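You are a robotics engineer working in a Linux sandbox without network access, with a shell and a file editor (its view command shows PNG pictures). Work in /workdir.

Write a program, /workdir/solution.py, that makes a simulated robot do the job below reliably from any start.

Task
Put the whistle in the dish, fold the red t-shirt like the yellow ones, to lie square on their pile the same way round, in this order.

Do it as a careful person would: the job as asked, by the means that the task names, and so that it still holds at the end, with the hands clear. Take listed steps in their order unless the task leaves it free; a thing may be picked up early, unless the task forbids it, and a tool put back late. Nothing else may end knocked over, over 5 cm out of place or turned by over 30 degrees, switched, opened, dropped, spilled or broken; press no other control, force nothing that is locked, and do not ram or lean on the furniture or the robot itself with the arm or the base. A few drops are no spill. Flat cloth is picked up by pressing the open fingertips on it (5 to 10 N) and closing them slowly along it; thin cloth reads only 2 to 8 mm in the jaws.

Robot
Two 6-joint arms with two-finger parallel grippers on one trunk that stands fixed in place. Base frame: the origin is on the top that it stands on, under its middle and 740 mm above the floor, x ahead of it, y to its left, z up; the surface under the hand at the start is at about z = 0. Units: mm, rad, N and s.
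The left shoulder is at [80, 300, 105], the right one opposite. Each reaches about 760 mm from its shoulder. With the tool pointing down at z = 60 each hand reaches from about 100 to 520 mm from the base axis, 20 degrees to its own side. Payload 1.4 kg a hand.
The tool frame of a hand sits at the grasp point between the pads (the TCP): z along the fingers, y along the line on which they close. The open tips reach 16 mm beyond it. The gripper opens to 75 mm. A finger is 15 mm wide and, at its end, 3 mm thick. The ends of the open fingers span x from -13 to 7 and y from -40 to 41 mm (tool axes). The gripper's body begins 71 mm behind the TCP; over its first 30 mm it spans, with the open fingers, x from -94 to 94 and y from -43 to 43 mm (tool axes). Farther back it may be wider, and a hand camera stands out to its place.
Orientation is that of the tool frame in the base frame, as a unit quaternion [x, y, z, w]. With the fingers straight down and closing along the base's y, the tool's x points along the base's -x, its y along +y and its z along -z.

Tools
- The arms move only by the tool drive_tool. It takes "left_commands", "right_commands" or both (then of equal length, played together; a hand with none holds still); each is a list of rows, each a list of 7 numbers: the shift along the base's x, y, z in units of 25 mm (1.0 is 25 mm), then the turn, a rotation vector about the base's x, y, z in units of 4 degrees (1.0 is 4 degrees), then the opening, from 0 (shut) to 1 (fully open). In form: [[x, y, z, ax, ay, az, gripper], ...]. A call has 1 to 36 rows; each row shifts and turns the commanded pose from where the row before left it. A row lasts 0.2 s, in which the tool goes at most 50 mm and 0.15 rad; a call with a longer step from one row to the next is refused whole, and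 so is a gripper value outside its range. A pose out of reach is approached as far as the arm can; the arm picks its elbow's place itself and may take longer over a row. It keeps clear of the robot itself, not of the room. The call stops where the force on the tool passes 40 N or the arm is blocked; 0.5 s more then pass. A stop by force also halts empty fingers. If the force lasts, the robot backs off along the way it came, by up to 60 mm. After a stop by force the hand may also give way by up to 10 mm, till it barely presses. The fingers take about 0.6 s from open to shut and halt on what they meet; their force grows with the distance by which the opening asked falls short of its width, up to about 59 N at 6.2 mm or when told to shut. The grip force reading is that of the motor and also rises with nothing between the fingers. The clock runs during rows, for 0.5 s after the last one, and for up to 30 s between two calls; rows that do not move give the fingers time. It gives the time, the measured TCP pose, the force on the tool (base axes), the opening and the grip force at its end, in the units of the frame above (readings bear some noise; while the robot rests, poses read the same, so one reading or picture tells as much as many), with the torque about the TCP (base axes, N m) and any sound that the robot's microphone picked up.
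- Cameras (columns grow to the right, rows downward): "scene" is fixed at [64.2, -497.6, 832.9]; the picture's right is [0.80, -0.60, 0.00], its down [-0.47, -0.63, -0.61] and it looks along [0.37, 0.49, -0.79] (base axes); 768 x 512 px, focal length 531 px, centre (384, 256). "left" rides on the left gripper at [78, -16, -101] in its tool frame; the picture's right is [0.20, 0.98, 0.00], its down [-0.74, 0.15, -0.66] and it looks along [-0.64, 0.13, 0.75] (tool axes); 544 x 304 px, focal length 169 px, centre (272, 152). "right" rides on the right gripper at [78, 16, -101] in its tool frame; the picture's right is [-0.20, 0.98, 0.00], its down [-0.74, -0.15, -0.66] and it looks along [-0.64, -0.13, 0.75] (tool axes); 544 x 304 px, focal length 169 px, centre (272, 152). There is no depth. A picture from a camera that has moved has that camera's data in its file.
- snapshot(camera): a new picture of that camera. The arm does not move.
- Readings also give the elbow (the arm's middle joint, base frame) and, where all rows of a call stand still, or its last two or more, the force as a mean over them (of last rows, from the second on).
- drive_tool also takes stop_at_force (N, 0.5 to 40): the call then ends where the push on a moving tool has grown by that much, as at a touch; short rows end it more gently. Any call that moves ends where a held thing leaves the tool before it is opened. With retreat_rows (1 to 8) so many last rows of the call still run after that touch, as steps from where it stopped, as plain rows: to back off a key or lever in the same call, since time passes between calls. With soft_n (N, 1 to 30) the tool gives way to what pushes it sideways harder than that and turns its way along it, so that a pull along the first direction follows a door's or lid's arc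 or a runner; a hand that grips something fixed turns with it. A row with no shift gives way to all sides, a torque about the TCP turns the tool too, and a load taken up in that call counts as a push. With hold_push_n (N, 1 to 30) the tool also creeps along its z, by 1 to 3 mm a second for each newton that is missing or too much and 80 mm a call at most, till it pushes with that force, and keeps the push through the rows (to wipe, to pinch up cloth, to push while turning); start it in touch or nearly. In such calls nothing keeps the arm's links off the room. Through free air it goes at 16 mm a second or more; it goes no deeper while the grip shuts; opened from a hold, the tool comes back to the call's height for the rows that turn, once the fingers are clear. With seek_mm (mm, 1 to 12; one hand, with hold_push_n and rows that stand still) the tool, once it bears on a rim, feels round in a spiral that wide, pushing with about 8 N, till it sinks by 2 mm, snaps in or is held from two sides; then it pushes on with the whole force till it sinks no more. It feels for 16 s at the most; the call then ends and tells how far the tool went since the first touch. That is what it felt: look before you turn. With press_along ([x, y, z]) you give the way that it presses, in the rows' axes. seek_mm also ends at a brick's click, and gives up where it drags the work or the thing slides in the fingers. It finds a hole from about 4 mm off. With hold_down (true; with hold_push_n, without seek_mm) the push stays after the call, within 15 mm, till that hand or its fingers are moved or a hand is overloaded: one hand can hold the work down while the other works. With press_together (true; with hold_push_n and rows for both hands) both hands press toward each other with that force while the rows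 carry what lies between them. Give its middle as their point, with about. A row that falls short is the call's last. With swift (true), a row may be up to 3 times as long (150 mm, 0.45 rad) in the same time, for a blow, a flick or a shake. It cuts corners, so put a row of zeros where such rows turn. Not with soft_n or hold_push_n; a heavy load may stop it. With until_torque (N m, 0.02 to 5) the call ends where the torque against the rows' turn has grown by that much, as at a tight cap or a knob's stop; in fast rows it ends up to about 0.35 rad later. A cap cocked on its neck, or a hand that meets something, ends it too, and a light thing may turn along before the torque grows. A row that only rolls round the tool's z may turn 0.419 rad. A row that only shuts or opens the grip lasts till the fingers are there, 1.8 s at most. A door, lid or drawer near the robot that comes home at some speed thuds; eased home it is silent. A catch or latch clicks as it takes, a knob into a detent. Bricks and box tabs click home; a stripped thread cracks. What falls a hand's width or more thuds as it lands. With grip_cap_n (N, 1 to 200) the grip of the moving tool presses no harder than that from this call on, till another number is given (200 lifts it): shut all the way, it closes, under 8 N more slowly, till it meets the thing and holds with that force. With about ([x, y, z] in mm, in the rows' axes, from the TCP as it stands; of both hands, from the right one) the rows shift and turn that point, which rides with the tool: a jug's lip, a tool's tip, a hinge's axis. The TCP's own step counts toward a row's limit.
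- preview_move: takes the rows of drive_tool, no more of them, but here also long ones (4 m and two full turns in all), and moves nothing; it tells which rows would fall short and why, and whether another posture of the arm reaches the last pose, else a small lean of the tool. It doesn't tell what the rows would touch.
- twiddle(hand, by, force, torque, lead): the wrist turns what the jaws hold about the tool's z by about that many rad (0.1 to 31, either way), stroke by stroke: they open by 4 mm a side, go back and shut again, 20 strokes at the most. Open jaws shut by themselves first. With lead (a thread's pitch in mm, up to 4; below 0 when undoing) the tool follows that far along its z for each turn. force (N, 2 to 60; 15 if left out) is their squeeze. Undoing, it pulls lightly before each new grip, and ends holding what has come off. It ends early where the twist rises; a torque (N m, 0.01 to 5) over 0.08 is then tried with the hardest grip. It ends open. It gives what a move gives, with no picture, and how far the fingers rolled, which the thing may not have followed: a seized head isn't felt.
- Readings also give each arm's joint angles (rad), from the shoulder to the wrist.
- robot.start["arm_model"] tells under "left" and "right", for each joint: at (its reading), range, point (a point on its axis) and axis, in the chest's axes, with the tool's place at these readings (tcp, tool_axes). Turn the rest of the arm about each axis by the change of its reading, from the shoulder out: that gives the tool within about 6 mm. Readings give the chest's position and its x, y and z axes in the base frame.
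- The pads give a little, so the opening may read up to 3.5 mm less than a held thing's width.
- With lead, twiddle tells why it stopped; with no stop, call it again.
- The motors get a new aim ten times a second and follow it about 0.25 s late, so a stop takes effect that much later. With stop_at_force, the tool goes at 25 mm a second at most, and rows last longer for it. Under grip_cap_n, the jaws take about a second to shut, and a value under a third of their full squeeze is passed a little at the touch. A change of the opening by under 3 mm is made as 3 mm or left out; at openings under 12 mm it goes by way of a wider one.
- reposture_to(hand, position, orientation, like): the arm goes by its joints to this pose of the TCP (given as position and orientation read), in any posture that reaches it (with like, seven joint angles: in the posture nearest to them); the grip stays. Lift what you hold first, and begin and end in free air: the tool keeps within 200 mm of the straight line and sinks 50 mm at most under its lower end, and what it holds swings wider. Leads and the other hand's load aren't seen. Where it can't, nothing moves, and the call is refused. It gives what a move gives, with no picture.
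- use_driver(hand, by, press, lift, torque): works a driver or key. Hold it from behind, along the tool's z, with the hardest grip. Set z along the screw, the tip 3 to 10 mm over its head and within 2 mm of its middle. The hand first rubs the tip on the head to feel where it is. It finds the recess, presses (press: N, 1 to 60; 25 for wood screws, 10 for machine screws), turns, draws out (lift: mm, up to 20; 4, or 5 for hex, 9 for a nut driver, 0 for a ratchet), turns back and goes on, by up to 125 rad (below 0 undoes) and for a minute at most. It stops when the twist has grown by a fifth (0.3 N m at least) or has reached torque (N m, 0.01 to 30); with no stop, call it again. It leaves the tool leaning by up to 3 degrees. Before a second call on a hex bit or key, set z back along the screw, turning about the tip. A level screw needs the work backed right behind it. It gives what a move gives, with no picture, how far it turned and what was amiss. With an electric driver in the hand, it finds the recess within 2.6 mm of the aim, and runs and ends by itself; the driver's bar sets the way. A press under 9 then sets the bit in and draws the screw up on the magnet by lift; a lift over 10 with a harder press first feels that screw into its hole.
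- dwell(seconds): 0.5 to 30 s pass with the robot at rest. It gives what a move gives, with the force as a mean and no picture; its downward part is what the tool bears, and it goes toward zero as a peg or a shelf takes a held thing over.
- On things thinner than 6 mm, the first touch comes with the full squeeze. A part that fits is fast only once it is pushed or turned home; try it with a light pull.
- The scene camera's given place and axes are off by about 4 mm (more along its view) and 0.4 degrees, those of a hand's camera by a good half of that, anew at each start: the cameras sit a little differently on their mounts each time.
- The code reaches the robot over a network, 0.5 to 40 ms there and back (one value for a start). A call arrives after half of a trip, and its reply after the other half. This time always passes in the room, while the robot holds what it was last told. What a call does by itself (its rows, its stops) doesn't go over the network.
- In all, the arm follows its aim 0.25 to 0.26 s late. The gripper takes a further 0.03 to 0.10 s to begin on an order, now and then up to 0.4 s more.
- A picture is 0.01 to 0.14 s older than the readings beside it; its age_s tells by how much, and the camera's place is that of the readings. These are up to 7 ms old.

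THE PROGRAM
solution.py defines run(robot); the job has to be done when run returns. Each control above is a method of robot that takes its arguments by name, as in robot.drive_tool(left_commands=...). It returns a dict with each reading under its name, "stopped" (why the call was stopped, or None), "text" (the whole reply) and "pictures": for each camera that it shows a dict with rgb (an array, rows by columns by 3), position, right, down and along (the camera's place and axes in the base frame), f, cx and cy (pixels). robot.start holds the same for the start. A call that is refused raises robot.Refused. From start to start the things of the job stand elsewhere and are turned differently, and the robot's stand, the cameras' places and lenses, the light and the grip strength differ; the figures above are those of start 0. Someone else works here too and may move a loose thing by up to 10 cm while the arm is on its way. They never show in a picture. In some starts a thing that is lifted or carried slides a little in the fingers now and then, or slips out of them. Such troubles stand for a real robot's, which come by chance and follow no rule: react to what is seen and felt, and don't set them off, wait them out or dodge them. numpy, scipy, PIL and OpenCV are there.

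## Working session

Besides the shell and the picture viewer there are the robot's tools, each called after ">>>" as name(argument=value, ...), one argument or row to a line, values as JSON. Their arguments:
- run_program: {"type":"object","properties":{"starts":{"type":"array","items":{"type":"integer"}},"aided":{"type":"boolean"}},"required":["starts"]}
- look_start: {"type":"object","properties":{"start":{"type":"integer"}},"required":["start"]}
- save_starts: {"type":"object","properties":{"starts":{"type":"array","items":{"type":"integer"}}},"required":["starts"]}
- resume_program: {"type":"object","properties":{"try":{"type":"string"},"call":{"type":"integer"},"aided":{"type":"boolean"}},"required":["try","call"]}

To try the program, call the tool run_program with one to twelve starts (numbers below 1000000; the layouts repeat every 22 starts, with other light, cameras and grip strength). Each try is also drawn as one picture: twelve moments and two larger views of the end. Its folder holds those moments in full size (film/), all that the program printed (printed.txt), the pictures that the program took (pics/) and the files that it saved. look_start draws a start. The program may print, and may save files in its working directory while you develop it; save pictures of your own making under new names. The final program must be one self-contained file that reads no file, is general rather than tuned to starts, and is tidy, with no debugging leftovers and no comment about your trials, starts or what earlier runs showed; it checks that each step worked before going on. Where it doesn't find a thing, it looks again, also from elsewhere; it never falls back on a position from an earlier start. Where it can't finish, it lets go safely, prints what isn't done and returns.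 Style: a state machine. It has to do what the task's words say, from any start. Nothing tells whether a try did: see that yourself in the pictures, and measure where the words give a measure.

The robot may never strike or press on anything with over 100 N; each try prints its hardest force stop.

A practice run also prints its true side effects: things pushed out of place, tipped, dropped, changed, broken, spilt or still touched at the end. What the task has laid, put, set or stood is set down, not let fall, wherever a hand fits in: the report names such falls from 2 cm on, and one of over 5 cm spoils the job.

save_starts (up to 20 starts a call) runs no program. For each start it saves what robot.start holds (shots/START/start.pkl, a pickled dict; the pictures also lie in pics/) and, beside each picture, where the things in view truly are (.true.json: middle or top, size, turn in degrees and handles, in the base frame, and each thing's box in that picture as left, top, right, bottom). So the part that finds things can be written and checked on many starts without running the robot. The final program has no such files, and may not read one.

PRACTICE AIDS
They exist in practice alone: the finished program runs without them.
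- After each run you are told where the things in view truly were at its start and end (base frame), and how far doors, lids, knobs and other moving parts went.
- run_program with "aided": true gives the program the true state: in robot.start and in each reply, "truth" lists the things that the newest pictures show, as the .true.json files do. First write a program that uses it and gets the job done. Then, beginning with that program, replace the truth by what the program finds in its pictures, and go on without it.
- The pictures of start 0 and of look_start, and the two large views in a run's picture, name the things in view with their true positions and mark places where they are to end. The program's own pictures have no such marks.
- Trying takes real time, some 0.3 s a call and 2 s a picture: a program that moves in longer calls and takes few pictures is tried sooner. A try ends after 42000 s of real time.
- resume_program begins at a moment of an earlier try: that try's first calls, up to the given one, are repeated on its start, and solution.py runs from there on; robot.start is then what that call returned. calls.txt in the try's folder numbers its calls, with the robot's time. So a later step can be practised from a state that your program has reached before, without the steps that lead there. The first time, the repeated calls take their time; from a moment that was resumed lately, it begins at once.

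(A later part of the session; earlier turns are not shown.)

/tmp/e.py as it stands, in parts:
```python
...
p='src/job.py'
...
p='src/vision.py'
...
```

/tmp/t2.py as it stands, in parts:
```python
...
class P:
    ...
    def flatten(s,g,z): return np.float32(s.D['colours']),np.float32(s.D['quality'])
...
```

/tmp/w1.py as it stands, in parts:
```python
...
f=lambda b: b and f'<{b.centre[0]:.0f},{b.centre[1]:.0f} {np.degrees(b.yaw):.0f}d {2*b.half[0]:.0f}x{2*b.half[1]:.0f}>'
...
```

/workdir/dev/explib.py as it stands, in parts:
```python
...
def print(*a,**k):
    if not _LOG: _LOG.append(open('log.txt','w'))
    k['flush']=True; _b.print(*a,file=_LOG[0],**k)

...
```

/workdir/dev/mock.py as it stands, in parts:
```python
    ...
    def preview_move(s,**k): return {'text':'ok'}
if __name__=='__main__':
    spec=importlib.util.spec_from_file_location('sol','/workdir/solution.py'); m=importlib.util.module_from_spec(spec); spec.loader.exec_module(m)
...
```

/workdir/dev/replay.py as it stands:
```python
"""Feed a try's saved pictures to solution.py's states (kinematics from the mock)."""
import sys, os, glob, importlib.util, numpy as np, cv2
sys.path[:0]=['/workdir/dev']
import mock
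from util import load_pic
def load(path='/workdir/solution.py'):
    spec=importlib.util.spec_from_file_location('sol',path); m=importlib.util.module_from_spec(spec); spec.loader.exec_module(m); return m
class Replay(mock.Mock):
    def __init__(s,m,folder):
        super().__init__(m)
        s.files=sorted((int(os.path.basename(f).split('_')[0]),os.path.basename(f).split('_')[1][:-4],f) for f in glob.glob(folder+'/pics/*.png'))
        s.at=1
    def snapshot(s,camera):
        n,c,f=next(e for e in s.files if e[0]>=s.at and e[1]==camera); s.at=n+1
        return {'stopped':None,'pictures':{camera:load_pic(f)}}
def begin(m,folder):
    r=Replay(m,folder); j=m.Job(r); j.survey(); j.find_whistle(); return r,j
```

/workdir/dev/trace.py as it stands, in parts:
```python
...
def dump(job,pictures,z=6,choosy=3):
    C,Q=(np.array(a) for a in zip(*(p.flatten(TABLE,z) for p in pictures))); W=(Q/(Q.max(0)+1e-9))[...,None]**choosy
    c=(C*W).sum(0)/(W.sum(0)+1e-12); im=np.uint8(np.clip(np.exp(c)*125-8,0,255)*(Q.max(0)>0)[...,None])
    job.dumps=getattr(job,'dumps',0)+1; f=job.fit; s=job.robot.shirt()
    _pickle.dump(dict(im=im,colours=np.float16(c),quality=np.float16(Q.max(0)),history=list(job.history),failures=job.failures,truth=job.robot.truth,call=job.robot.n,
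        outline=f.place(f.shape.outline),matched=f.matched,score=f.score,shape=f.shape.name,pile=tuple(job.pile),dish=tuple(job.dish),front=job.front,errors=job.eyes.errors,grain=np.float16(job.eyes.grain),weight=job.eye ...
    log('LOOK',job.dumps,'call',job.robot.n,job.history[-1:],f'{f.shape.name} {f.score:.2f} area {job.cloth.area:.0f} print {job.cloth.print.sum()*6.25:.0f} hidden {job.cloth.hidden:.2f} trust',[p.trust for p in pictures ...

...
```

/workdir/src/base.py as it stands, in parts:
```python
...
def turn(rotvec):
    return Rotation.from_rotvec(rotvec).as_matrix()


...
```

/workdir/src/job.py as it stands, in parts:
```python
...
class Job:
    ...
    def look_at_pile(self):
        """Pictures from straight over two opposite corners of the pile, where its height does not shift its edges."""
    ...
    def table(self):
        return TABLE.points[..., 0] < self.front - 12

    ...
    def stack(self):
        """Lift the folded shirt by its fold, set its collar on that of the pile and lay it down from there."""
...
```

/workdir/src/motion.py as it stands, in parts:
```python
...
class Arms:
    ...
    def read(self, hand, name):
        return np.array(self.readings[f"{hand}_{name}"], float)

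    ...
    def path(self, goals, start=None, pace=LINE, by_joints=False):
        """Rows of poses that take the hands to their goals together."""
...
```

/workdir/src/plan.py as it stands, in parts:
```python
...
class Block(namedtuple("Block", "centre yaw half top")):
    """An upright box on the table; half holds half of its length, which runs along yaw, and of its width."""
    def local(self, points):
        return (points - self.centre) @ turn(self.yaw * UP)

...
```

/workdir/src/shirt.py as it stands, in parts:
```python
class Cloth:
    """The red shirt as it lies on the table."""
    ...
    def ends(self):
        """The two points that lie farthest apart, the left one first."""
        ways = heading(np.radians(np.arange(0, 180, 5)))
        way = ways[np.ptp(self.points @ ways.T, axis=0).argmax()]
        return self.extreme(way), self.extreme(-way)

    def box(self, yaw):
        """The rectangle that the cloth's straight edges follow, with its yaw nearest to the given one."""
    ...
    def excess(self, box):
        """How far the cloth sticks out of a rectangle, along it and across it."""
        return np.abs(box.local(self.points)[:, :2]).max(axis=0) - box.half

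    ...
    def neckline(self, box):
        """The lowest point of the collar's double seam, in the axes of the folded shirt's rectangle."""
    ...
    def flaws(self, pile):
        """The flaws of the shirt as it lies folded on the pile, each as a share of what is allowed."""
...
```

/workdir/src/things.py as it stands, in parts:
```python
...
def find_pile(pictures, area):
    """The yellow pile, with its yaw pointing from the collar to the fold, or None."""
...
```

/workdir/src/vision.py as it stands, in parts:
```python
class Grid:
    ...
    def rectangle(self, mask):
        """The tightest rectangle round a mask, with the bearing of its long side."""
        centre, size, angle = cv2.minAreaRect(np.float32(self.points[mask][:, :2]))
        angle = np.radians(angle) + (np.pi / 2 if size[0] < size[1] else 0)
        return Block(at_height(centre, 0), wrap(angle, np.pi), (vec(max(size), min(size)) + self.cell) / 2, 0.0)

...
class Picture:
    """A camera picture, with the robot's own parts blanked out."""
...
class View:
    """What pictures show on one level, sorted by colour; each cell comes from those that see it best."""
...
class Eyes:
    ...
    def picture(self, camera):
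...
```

View /tmp/a.png

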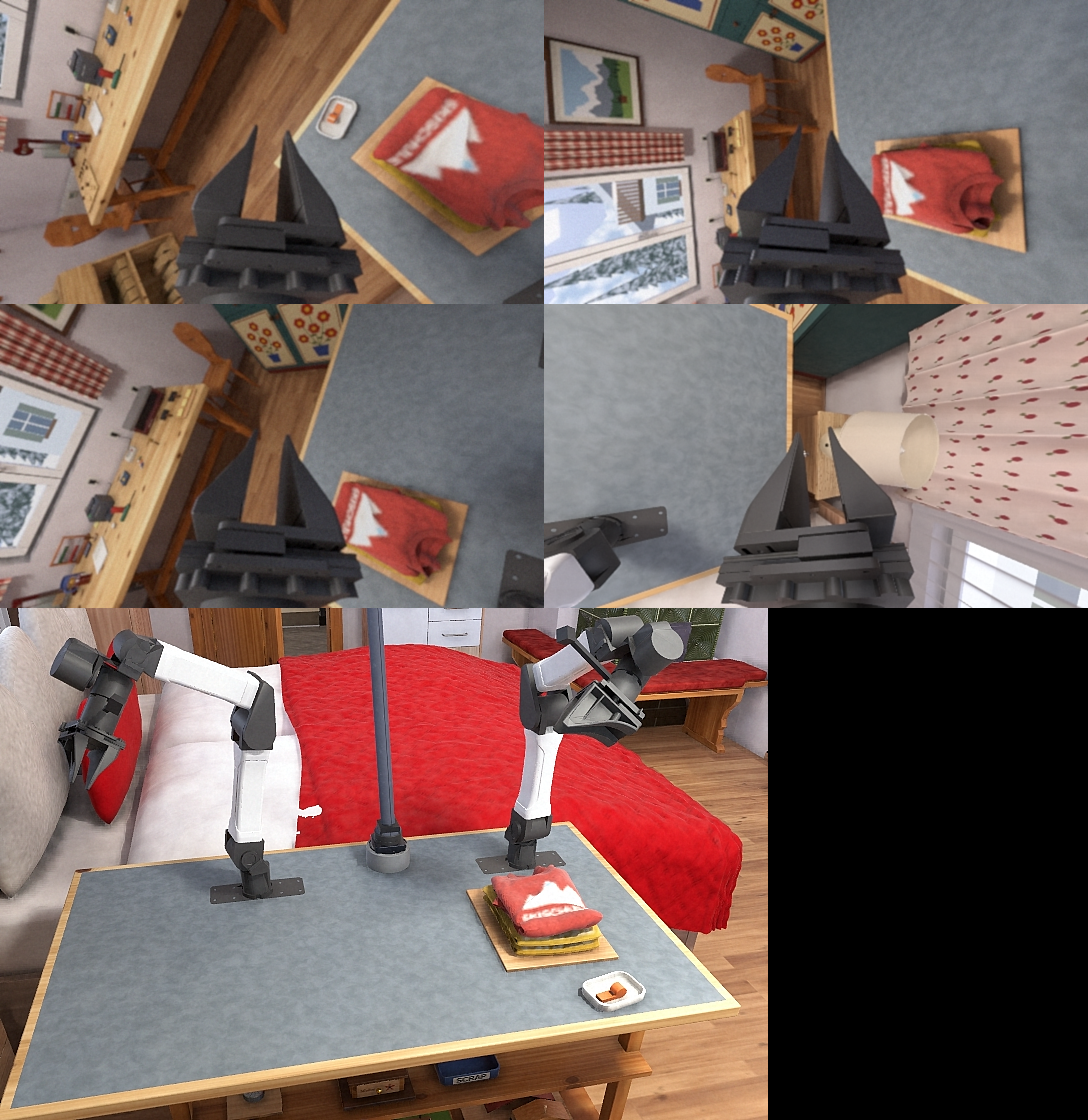

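>>> save_starts(
  starts=[298,300,301,302,303,304,305,306,307,308,309],
)

```text
shots/298: start.pkl, pics/000_scene.true.json, pics/000_right.true.json, pics/000_left.true.json
shots/300: start.pkl, pics/000_scene.true.json, pics/000_right.true.json, pics/000_left.true.json
shots/301: start.pkl, pics/000_scene.true.json, pics/000_right.true.json, pics/000_left.true.json
shots/302: start.pkl, pics/000_scene.true.json, pics/000_right.true.json, pics/000_left.true.json
shots/303: start.pkl, pics/000_scene.true.json, pics/000_right.true.json, pics/000_left.true.json
shots/304: start.pkl, pics/000_scene.true.json, pics/000_right.true.json, pics/000_left.true.json
shots/305: start.pkl, pics/000_scene.true.json, pics/000_right.true.json, pics/000_left.true.json
shots/306: start.pkl, pics/000_scene.true.json, pics/000_right.true.json, pics/000_left.true.json
shots/307: start.pkl, pics/000_scene.true.json, pics/000_right.true.json, pics/000_left.true.json
shots/308: start.pkl, pics/000_scene.true.json, pics/000_right.true.json, pics/000_left.true.json
shots/309: start.pkl, pics/000_scene.true.json, pics/000_right.true.json, pics/000_left.true.json
```

```bash
cd /workdir; python3 - <<'EOF'
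import cv2,numpy as np
S=[298,300,301,303,304,305,306,307,308,309]
ims=[]
for s in S:
    im=cv2.imread(f'runs/063_start{s}/film.png')[600:1000,20:620].copy(); cv2.putText(im,str(s),(5,25),0,0.9,(0,255,0),2); ims.append(im)
cv2.imwrite('/tmp/e1.png',np.vstack([np.hstack(ims[0:3]),np.hstack(ims[3:6])]))
cv2.imwrite('/tmp/e2.png',np.vstack([np.hstack(ims[6:8]),np.hstack(ims[8:10])]))
EOF
```

```text
(no output)
```

View /tmp/e1.png

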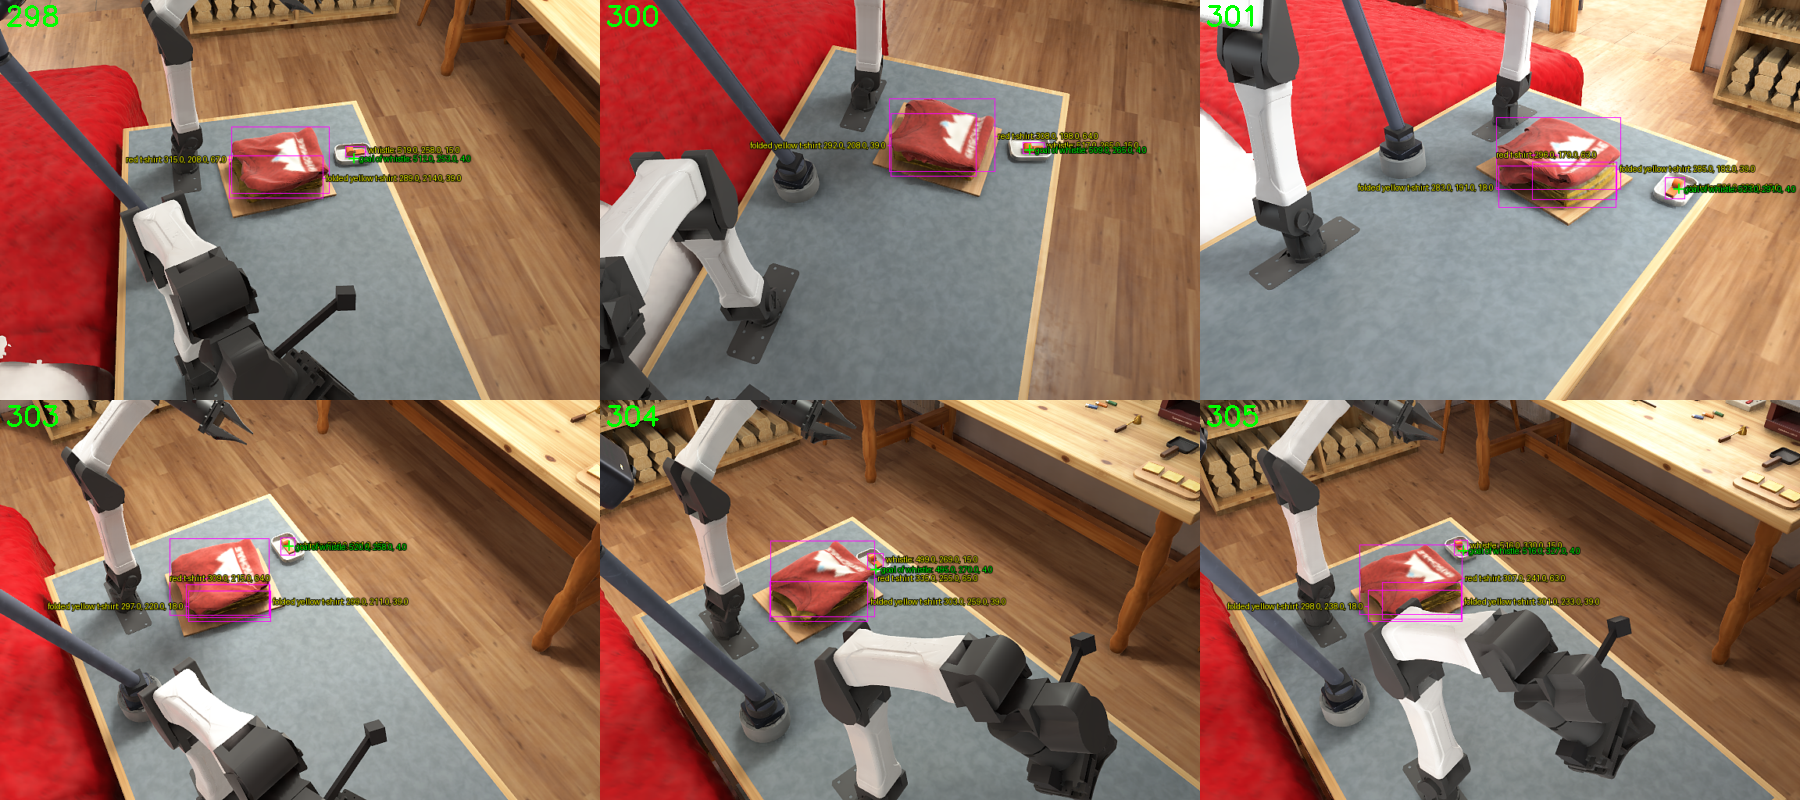

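View /tmp/e2.png

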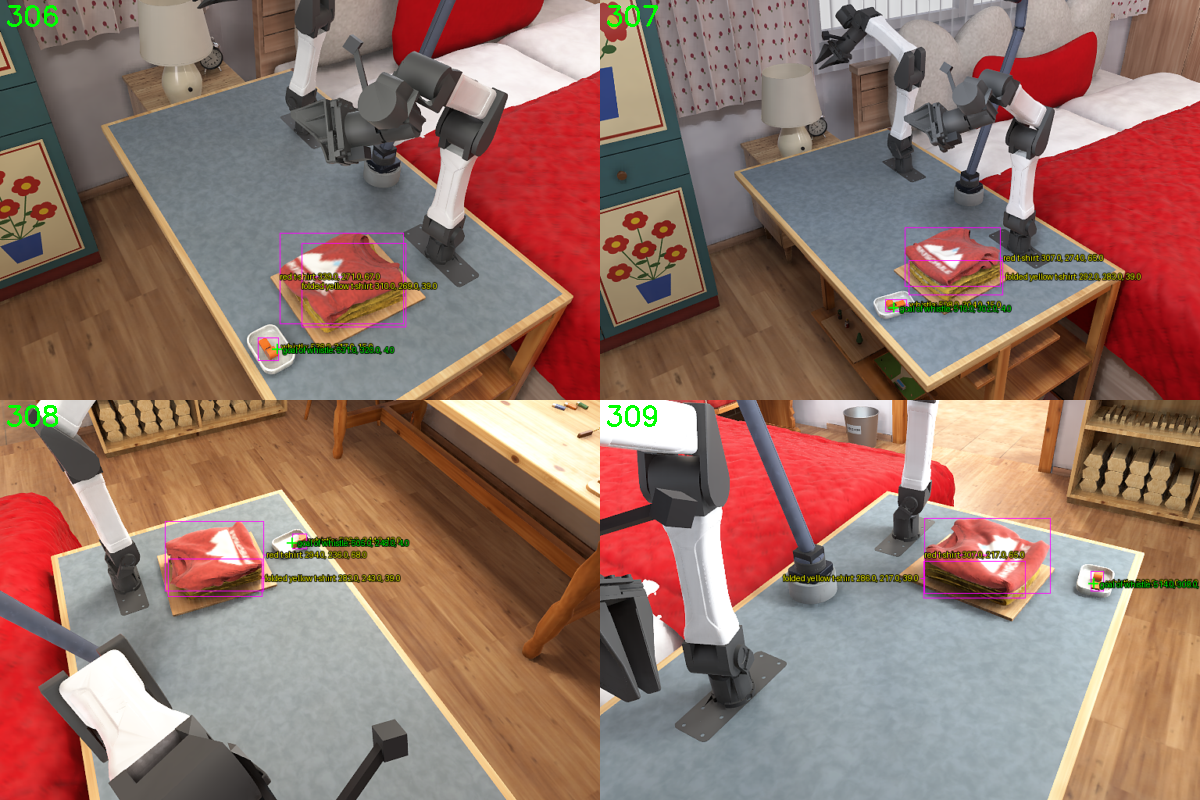

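```bash
cd /workdir; python3 -c "
import json
t=json.load(open('shots/301/pics/000_scene.true.json'))
print(json.dumps(t)[:2500])"; cat > /tmp/ends.py <<'EOF'
import sys; sys.path.insert(0,'/workdir/dev')
from replay import *
import json, pickle
np.set_printoptions(precision=1,suppress=True)
m=load()
out={}
for s in [298,300,301,303,304,305,306,307,308,309]:
    r,j=begin(m,f'/workdir/runs/063_start{s}')
    r.at=r.files[-6][0]
    pics=j.look_at_pile()+[j.eyes.picture('scene')]
    out[s]=([p.__dict__ for p in pics],tuple(j.pile))
    print(s,[p.trust for p in pics],j.pile)
pickle.dump(out,open('/tmp/ends.pkl','wb'))
EOF
PYTHONDONTWRITEBYTECODE=1 python3 /tmp/ends.py
```

```text
{"time_s": 0.0, "things": [{"name": "whistle", "centre": [513.0, 160.0, 11.0], "size": [51.0, 18.0, 22.0], "yaw": 110.0, "tilt": 0, "foot_top_z": [0.0, 22.0], "box": [560, 265, 577, 296]}, {"name": "dish", "top": [523.0, 291.0, 4.0], "size": [88.0, 58.0], "yaw": 91.0}, {"name": "red t-shirt", "centre": [409.0, -349.0, 28.0], "corners": [[333.0, -270.0, 9.0], [325.0, -423.0, 2.0], [511.0, -399.0, 11.0], [472.0, -275.0, 33.0]], "top_z": 85.0, "own_corners": [[401.0, -289.0, 36.0], [432.0, -337.0, 1.0], [409.0, -404.0, 1.0], [352.0, -258.0, 15.0]], "lies_open": 0.2, "neck": [350.0, -361.0, 2.0], "box": [183, 403, 374, 512]}, {"name": "dish", "centre": [523.0, 291.0, 9.0], "size": [100.0, 70.0, 18.0], "yaw": 91.0, "tilt": 0, "foot_top_z": [0.0, 18.0], "box": [580, 220, 638, 265]}, {"name": "folded yellow t-shirt", "centre": [285.0, 182.0, 39.0], "size": [189.0, 229.0, 21.0], "yaw": 83.0, "tilt": 0, "foot_top_z": [29.0, 50.0], "box": [380, 167, 532, 255]}, {"name": "folded yellow t-shirt", "centre": [283.0, 191.0, 18.0], "size": [189.0, 229.0, 21.0], "yaw": 82.0, "tilt": 0, "foot_top_z": [6.0, 30.0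], "box": [382, 209, 532, 265]}, {"name": "laundry board", "centre": [284.0, 183.0, 4.0], "size": [220.0, 270.0, 8.0], "yaw": 82.0, "tilt": 0, "foot_top_z": [0.0, 8.0], "box": [368, 169, 554, 289]}]}
298 [1.0, 1.0, 1.0] Block(centre=array([288.2, 217. ,   0. ]), yaw=np.float64(0.06656817487053868), half=array([109.7,  99.3]), top=50.0)
300 [1.0, 1.0, 1.0] Block(centre=array([291.2, 208.8,   0. ]), yaw=np.float64(0.0), half=array([112.5,  95. ]), top=50.0)
301 [1.0, 1.0, 1.0] Block(centre=array([287.3, 171.1,   0. ]), yaw=np.float64(-0.12435497552070451), half=array([107.3,  96.3]), top=50.0)
303 [1.0, 1.0, 1.0] Block(centre=array([291.1, 199.6,   0. ]), yaw=np.float64(-0.11379207968912386), half=array([105.8,  92.5]), top=50.0)
304 [1.0, 1.0, 1.0] Block(centre=array([313.8, 272.5,   0. ]), yaw=np.float64(0.0), half=array([112.5,  96.2]), top=50.0)
305 [1.0, 1.0, 1.0] Block(centre=array([298.6, 236.4,   0. ]), yaw=np.float64(-0.055498546062542786), half=array([108.7,  93. ]), top=50.0)
306 [1.0, 1.0, 1.0] Block(centre=array([326.2, 265. ,   0. ]), yaw=np.float64(0.0), half=array([110. ,  93.7]), top=50.0)
307 [1.0, 1.0, 1.0] Block(centre=array([290. , 277.5,   0. ]), yaw=np.float64(0.0), half=array([111.2,  93.7]), top=50.0)
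308 [1.0, 1.0, 1.0] Block(centre=array([276.3, 233. ,   0. ]), yaw=np.float64(-0.09966867063816132), half=array([106.2,  93.7]), top=50.0)
309 [1.0, 1.0, 1.0] Block(centre=array([279.8, 223.2,   0. ]), yaw=np.float64(-0.10487701478202904), half=array([105.3,  95. ]), top=50.0)
```

```bash
cd /workdir; cat > /tmp/ends.py <<'EOF'
import sys; sys.path.insert(0,'/workdir/dev')
from replay import *
import json, pickle
np.set_printoptions(precision=1,suppress=True)
m=load()
out={}
for s in [298,300,301,302,303,304,305,306,307,308,309]:
    r,j=begin(m,f'/workdir/runs/063_start{s}')
    F=r.files
    z=[json.load(open(f[:-4]+'.json'))['position'] for n,c,f in F]
    pairs=[k for k in range(len(F)-2) if F[k][1]==F[k+1][1]=='left' and all(abs(z[i][2]-460)<25 and z[i][1]>40 for i in (k,k+1))]
    out[s]=[]
    for k in pairs:
        r.at=F[k][0]
        if F[k+2][1]=='scene' and F[k+2][0]==F[k+1][0]+1:
            pics=j.look_at_pile()+[j.eyes.picture('scene')]; pics[-1].trust=.05
            c=m.Cloth(m.View(pics,60,40)); fl=c.flaws(j.pile)
            print(s,F[k][0],{a:round(float(b),2) for a,b in fl.items()},flush=True)
            for p in pics+before: p.rgb=np.uint8(p.rgb)
            out[s].append((F[k][0],[p.__dict__ for p in pics],[p.__dict__ for p in before],tuple(j.pile)))
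        else:
            before=j.look_at_pile(); j.pile=m.find_pile(before,j.table()) or j.pile
pickle.dump(out,open('/tmp/ends.pkl','wb'))
EOF
PYTHONDONTWRITEBYTECODE=1 python3 /tmp/ends.py
```

```text
298 308 {'edges': 0.94, 'size': 0.95, 'outline': 0.71, 'turn': 0.79, 'squareness': 0.67, 'creases': 0.59, 'print': 0.08, 'collar': 0.0}
298 505 {'edges': 1.13, 'size': 1.74, 'outline': 1.3, 'turn': 0.08, 'squareness': 0.88, 'creases': 1.06, 'print': 0.38, 'collar': 0.31}
298 717 {'edges': 1.27, 'size': 1.62, 'outline': 1.31, 'turn': 0.52, 'squareness': 0.99, 'creases': 0.81, 'print': 0.43, 'collar': 0.0}
298 1213 {'edges': 0.78, 'size': 1.16, 'outline': 0.57, 'turn': 0.08, 'squareness': 0.64, 'creases': 0.77, 'print': 0.27, 'collar': 0.1}
298 1440 {'edges': 1.18, 'size': 1.45, 'outline': 1.5, 'turn': 0.23, 'squareness': 0.8, 'creases': 1.1, 'print': 0.52, 'collar': 0.1}
298 2225 {'edges': 0.69, 'size': 0.58, 'outline': 0.56, 'turn': 0.08, 'squareness': 0.47, 'creases': 0.49, 'print': 0.38, 'collar': 0.0}
300 268 {'edges': 0.37, 'size': 0.51, 'outline': 0.78, 'turn': 0.25, 'squareness': 0.69, 'creases': 0.39, 'print': 0.1, 'collar': 0.42}
301 415 {'edges': 0.74, 'size': 0.53, 'outline': 1.01, 'turn': 0.22, 'squareness': 0.72, 'creases': 0.82, 'print': 0.33, 'collar': 0.73}
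301 641 {'edges': 0.44, 'size': 1.01, 'outline': 0.37, 'turn': 0.54, 'squareness': 0.53, 'creases': 0.52, 'print': 0.49, 'collar': 0.1}
301 857 {'edges': 0.7, 'size': 0.86, 'outline': 0.76, 'turn': 0.36, 'squareness': 0.65, 'creases': 0.6, 'print': 0.37, 'collar': 0.0}
302 243 {'edges': 0.41, 'size': 1.2, 'outline': 1.45, 'turn': 0.51, 'squareness': 0.91, 'creases': 0.84, 'print': 0.49, 'collar': 0.62}
302 544 {'edges': 0.79, 'size': 1.57, 'outline': 0.89, 'turn': 0.54, 'squareness': 1.1, 'creases': 0.43, 'print': 0.56, 'collar': 1.04}
303 335 {'edges': 0.5, 'size': 0.99, 'outline': 0.61, 'turn': 0.35, 'squareness': 0.71, 'creases': 0.85, 'print': 0.29, 'collar': 0.31}
303 509 {'edges': 0.8, 'size': 0.87, 'outline': 1.49, 'turn': 0.5, 'squareness': 0.94, 'creases': 1.37, 'print': 0.27, 'collar': 0.62}
303 731 {'edges': 0.44, 'size': 0.52, 'outline': 0.5, 'turn': 0.18, 'squareness': 0.54, 'creases': 0.58, 'print': 0.05, 'collar': 0.31}
304 238 {'edges': 1.14, 'size': 1.03, 'outline': 0.64, 'turn': 0.14, 'squareness': 0.61, 'creases': 0.54, 'print': 0.23, 'collar': 0.42}
304 667 {'edges': 0.98, 'size': 1.5, 'outline': 1.02, 'turn': 0.31, 'squareness': 0.98, 'creases': 0.62, 'print': 0.31, 'collar': 0.1}
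304 854 {'edges': 1.08, 'size': 1.23, 'outline': 0.74, 'turn': 0.29, 'squareness': 0.65, 'creases': 0.39, 'print': 0.26, 'collar': 0.73}
304 1135 {'edges': 1.03, 'size': 1.33, 'outline': 1.43, 'turn': 0.05, 'squareness': 0.83, 'creases': 0.4, 'print': 0.11, 'collar': 0.1}
304 1323 {'edges': 0.77, 'size': 0.36, 'outline': 0.52, 'turn': 0.62, 'squareness': 0.55, 'creases': 0.65, 'print': 0.3, 'collar': 0.42}
305 254 {'edges': 1.08, 'size': 1.85, 'outline': 0.72, 'turn': 0.12, 'squareness': 0.82, 'creases': 0.54, 'print': 0.3, 'collar': 0.21}
305 490 {'edges': 0.51, 'size': 0.67, 'outline': 1.04, 'turn': 0.82, 'squareness': 0.78, 'creases': 0.36, 'print': 0.11, 'collar': 0.21}
305 729 {'edges': 0.56, 'size': 0.91, 'outline': 1.05, 'turn': 0.06, 'squareness': 0.9, 'creases': 0.43, 'print': 0.76, 'collar': 0.62}
305 939 {'edges': 0.72, 'size': 0.86, 'outline': 0.86, 'turn': 0.2, 'squareness': 0.75, 'creases': 0.39, 'print': 0.1, 'collar': 0.62}
306 220 {'edges': 1.03, 'size': 1.14, 'outline': 0.94, 'turn': 0.05, 'squareness': 0.74, 'creases': 0.69, 'print': 0.18, 'collar': 0.21}
306 424 {'edges': 0.93, 'size': 1.32, 'outline': 1.01, 'turn': 0.77, 'squareness': 0.83, 'creases': 0.46, 'print': 0.79, 'collar': 0.52}
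306 637 {'edges': 0.72, 'size': 0.64, 'outline': 1.01, 'turn': 0.26, 'squareness': 0.72, 'creases': 0.44, 'print': 0.54, 'collar': 0.1}
306 885 {'edges': 0.46, 'size': 0.82, 'outline': 0.8, 'turn': 0.23, 'squareness': 0.61, 'creases': 0.43, 'print': 0.75, 'collar': 0.52}
307 440 {'edges': 0.64, 'size': 0.72, 'outline': 0.68, 'turn': 0.18, 'squareness': 0.67, 'creases': 1.11, 'print': 0.86, 'collar': 0.31}
307 1125 {'edges': 0.87, 'size': 0.7, 'outline': 0.73, 'turn': 0.5, 'squareness': 0.74, 'creases': 0.83, 'print': 0.14, 'collar': 0.52}
308 253 {'edges': 0.92, 'size': 0.85, 'outline': 0.69, 'turn': 0.18, 'squareness': 0.76, 'creases': 1.45, 'print': 0.43, 'collar': 0.1}
308 854 {'edges': 0.77, 'size': 1.04, 'outline': 0.86, 'turn': 0.09, 'squareness': 0.78, 'creases': 0.87, 'print': 0.39, 'collar': 0.1}
308 1084 {'edges': 0.73, 'size': 0.97, 'outline': 0.7, 'turn': 0.05, 'squareness': 0.73, 'creases': 0.49, 'print': 0.28, 'collar': 0.31}
308 1314 {'edges': 0.21, 'size': 0.55, 'outline': 0.44, 'turn': 0.22, 'squareness': 0.56, 'creases': 0.43, 'print': 0.3, 'collar': 0.21}
309 563 {'edges': 0.6, 'size': 0.82, 'outline': 0.92, 'turn': 0.47, 'squareness': 0.74, 'creases': 0.49, 'print': 0.39, 'collar': 0.1}
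309 755 {'edges': 0.68, 'size': 0.63, 'outline': 0.78, 'turn': 0.59, 'squareness': 0.68, 'creases': 0.77, 'print': 0.44, 'collar': 0.83}
309 948 {'edges': 1.3, 'size': 1.23, 'outline': 0.99, 'turn': 0.14, 'squareness': 0.87, 'creases': 1.44, 'print': 0.17, 'collar': 0.21}
309 1224 {'edges': 0.54, 'size': 0.77, 'outline': 0.63, 'turn': 0.5, 'squareness': 0.51, 'creases': 0.75, 'print': 0.3, 'collar': 0.42}
```

```bash
cd /workdir; cat > /tmp/draw.py <<'EOF'
import sys; sys.path.insert(0,'/workdir/dev')
from replay import *
import pickle
m=load()
E=pickle.load(open('/tmp/ends.pkl','rb'))
def P(d):
    p=m.Picture.__new__(m.Picture); p.__dict__.update(d); p.rgb=np.float32(p.rgb); return p
class G: pass
def view(pics,pile,z,res=0.85):
    g=G(); xs=np.arange(165,-165,-res); ys=np.arange(145,-145,-res)
    L=np.stack(np.meshgrid(xs,ys,[0.],indexing='ij'),-1)[:,:,0]
    g.points=pile.centre+L@m.turn(-pile.yaw*m.UP)
    C,Q=(np.array(a) for a in zip(*(p.flatten(g,z) for p in pics))); W=(Q/(Q.max(0)+1e-9))[...,None]**40
    c=(C*W).sum(0)/(W.sum(0)+1e-12); im=np.ascontiguousarray(np.uint8(np.clip(np.exp(c)*135-8,0,255))[...,::-1])
    for d,col in ((0,(0,255,0)),(25,(255,200,0)),(-25,(255,200,0))):
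        a,b=114.5+d,94.5+d
        cv2.rectangle(im,(int((145-b)/res),int((165-a)/res)),(int((145+b)/res),int((165+a)/res)),col,1)
    return im
if __name__=='__main__':
    ims=[]
    for s,v in E.items():
        if s==302: continue
        n,pics,before,pile=v[-1]; pile=m.Block(*pile)
        im=view([P(p) for p in pics],pile,60); cv2.putText(im,str(s),(3,18),0,.6,(255,255,255),2); ims.append(im)
        c=m.Cloth(m.View([P(p) for p in pics],60,40)); b=c.box(pile.yaw); o=pile.local(c.points)[:,:2]
        print(s,'size',np.ptp(b.local(c.points)[:,:2],axis=0).round(),'median box',(2*b.half).round(),'edges out',(np.array([o.max(0),-o.min(0)])-(114.5,94.5)).ravel().round(),'turn',round(np.degrees(b.yaw-pile.yaw),1))
    cv2.imwrite('/tmp/a.png',np.vstack([np.hstack(ims[:5]),np.hstack(ims[5:])]))
EOF
PYTHONDONTWRITEBYTECODE=1 python3 /tmp/draw.py
```

```text
298 size [225. 196.] median box [214. 187.] edges out [ 14.  -4. -17.  11.] turn -0.6
300 size [229. 194.] median box [218. 176.] edges out [-1. -3.  1.  8.] turn -2.0
301 size [234. 209.] median box [219. 196.] edges out [-7.  1. 14. 16.] turn 2.9
303 size [232. 201.] median box [220. 190.] edges out [-3. 10.  6.  1.] turn -1.5
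304 size [237. 194.] median box [225. 182.] edges out [18. -4. -7. 13.] turn 5.0
305 size [240. 209.] median box [223. 196.] edges out [-1. 17.  9.  2.] turn -1.6
306 size [233. 181.] median box [217. 168.] edges out [10. -6. -4. -3.] turn 1.8
307 size [230. 205.] median box [214. 186.] edges out [ 1. -4.  5. 20.] turn 4.0
308 size [228. 186.] median box [215. 177.] edges out [-2. -6.  1.  3.] turn -1.7
309 size [232. 206.] median box [222. 195.] edges out [10. 12. -7.  9.] turn -4.0
```

View /tmp/a.png

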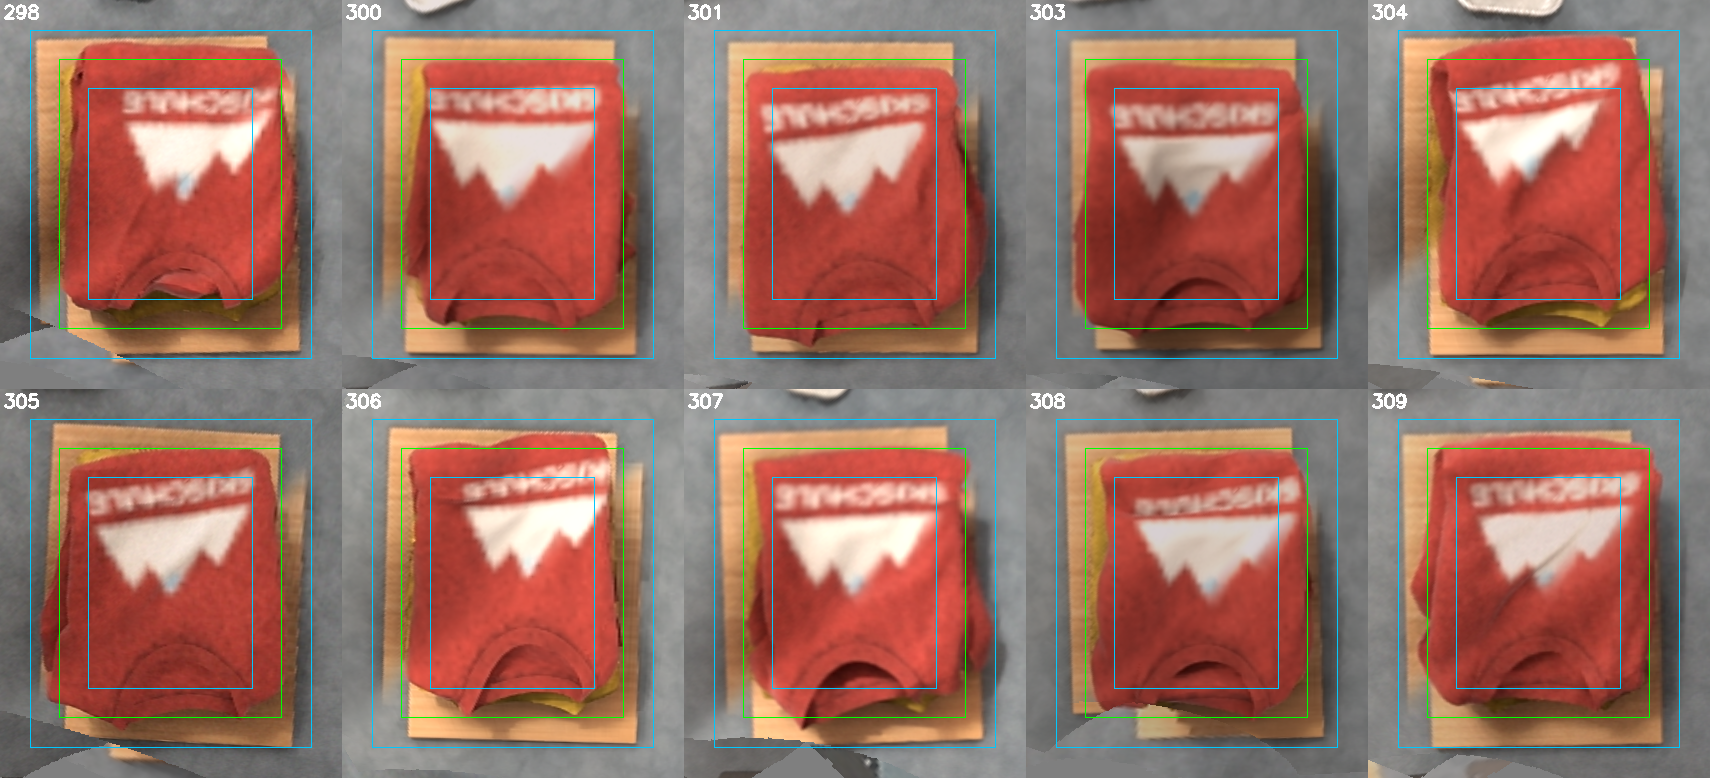

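```bash
cd /workdir; cat > /tmp/draw2.py <<'EOF'
import sys; sys.path.insert(0,'/tmp')
exec(open('/tmp/draw.py').read().split("if __name__")[0])
ims=[];R=[]
for s,v in E.items():
    for i,(n,pics,before,pile) in enumerate(v):
        pile=m.Block(*pile)
        c=m.Cloth(m.View([P(p) for p in pics],60,40)); b=c.box(pile.yaw); o=pile.local(c.points)[:,:2]
        row=np.r_[np.ptp(b.local(c.points)[:,:2],axis=0),2*b.half,(np.array([o.max(0),-o.min(0)])-(114.5,94.5)).ravel(),np.degrees(b.yaw-pile.yaw),c.excess(b),c.neckline(b)[1]]
        R.append(row); print(s,n,row.round().astype(int))
        if i<len(v)-1 or s==302:
            im=view([P(p) for p in pics],pile,60,1.15); cv2.putText(im,f'{s} {n}',(3,18),0,.6,(255,255,255),2); ims.append(im)
print(np.mean(R,0).round(1),np.median(R,0).round(1),np.std(R,0).round(1),sep='\n')
cv2.imwrite('/tmp/a.png',np.vstack([np.hstack(ims[k:k+7]) for k in range(0,28,7)]))
EOF
PYTHONDONTWRITEBYTECODE=1 python3 /tmp/draw2.py
```

```text
298 308 [229 211 216 195  18  -1 -13  22   6  13   8   0]
298 505 [252 230 233 207   4  14  19  27  -1  17  20  -8]
298 717 [262 227 238 201   8   9  16  30  -4  18  20   0]
298 1213 [244 216 233 202  17  10  -2  18   1   9   8  -2]
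298 1440 [236 223 215 197   2  10   0  28  -2  17  22  -2]
298 2225 [225 196 214 187  14  -4 -17  11  -1  10   5   0]
300 268 [229 194 218 176  -1  -3   1   8  -2   8  12  10]
301 415 [238 198 227 175   4  -6   6  17  -2   9  15  18]
301 641 [231 172 220 164  -7  -9  10   1   4   7   6  -2]
301 857 [234 209 219 196  -7   1  14  16   3  14   7   0]
302 243 [236 190 224 159   9  -4   2   8  -4   9  22  15]
302 544 [229 173 217 150  -3 -20   2  -2  -4  10  13  25]
303 335 [230 212 220 194   2  11   3  12  -3   6   9   8]
303 509 [231 209 223 178  -4  19  10   2  -4   8  22  15]
303 731 [232 201 220 190  -3  10   6   1  -1   9   7  -8]
304 238 [242 213 229 204  16  27  -2  -3   1  11   5 -10]
304 667 [246 224 226 197   8  23   3  13  -3  12  15   2]
304 854 [245 218 229 205  26  17  -7  12   2  13  10 -18]
304 1135 [241 220 226 194  13  24  -2   7   0  12  21   2]
304 1323 [237 194 225 182  18  -4  -7  13   5   9   8  10]
305 254 [235 232 223 211  -8  18  14  25  -1   9  11   5]
305 490 [238 193 224 172 -11   6  12   0  -7  13  16  -5]
305 729 [238 210 224 180   3   8   6  13   0  12  16 -15]
305 939 [240 209 223 196  -1  17   9   2  -2  15   9 -15]
306 220 [247 215 229 199  14   2   4  24   0  12  14   5]
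306 424 [235 220 221 195  17   7  -1  22   6  11  15 -12]
306 637 [237 194 225 173  17  -3  -8   9   2   8  15  -2]
306 885 [233 181 217 168  10  -6  -4  -3   2  14   8 -12]
307 440 [225 200 211 186  -9  -3   3  15  -1  12   9  -8]
307 1125 [230 205 214 186   1  -4   5  20   4  13  10  12]
308 253 [223 199 208 181  -1 -13  -4  22   1  11  10   2]
308 854 [222 208 203 188   8   2 -17  18  -1  11  13   2]
308 1084 [226 211 211 194  -8  17   5   5   0  11  11   8]
308 1314 [228 186 215 177  -2  -6   1   3  -2   8   5  -5]
309 563 [228 196 208 180   5  13 -15   0  -4  16  11  -2]
309 755 [232 203 213 190   5  16 -10   4  -5  14  11 -20]
309 948 [242 217 221 195  27  -2 -16  31  -1  12  15  -5]
309 1224 [232 206 222 195  10  12  -7   9  -4   8   9 -10]
[235.3 205.6 220.7 187.4   5.5   5.3   0.4  12.1  -0.5  11.4  12.2  -0.6]
[234.3 208.1 221.4 190.    4.4   6.1   1.3  11.6  -0.8  11.4  10.9  -1.2]
[ 8.2 14.3  7.4 13.6  9.7 10.9  9.3  9.8  3.1  3.   5.  10.1]
```

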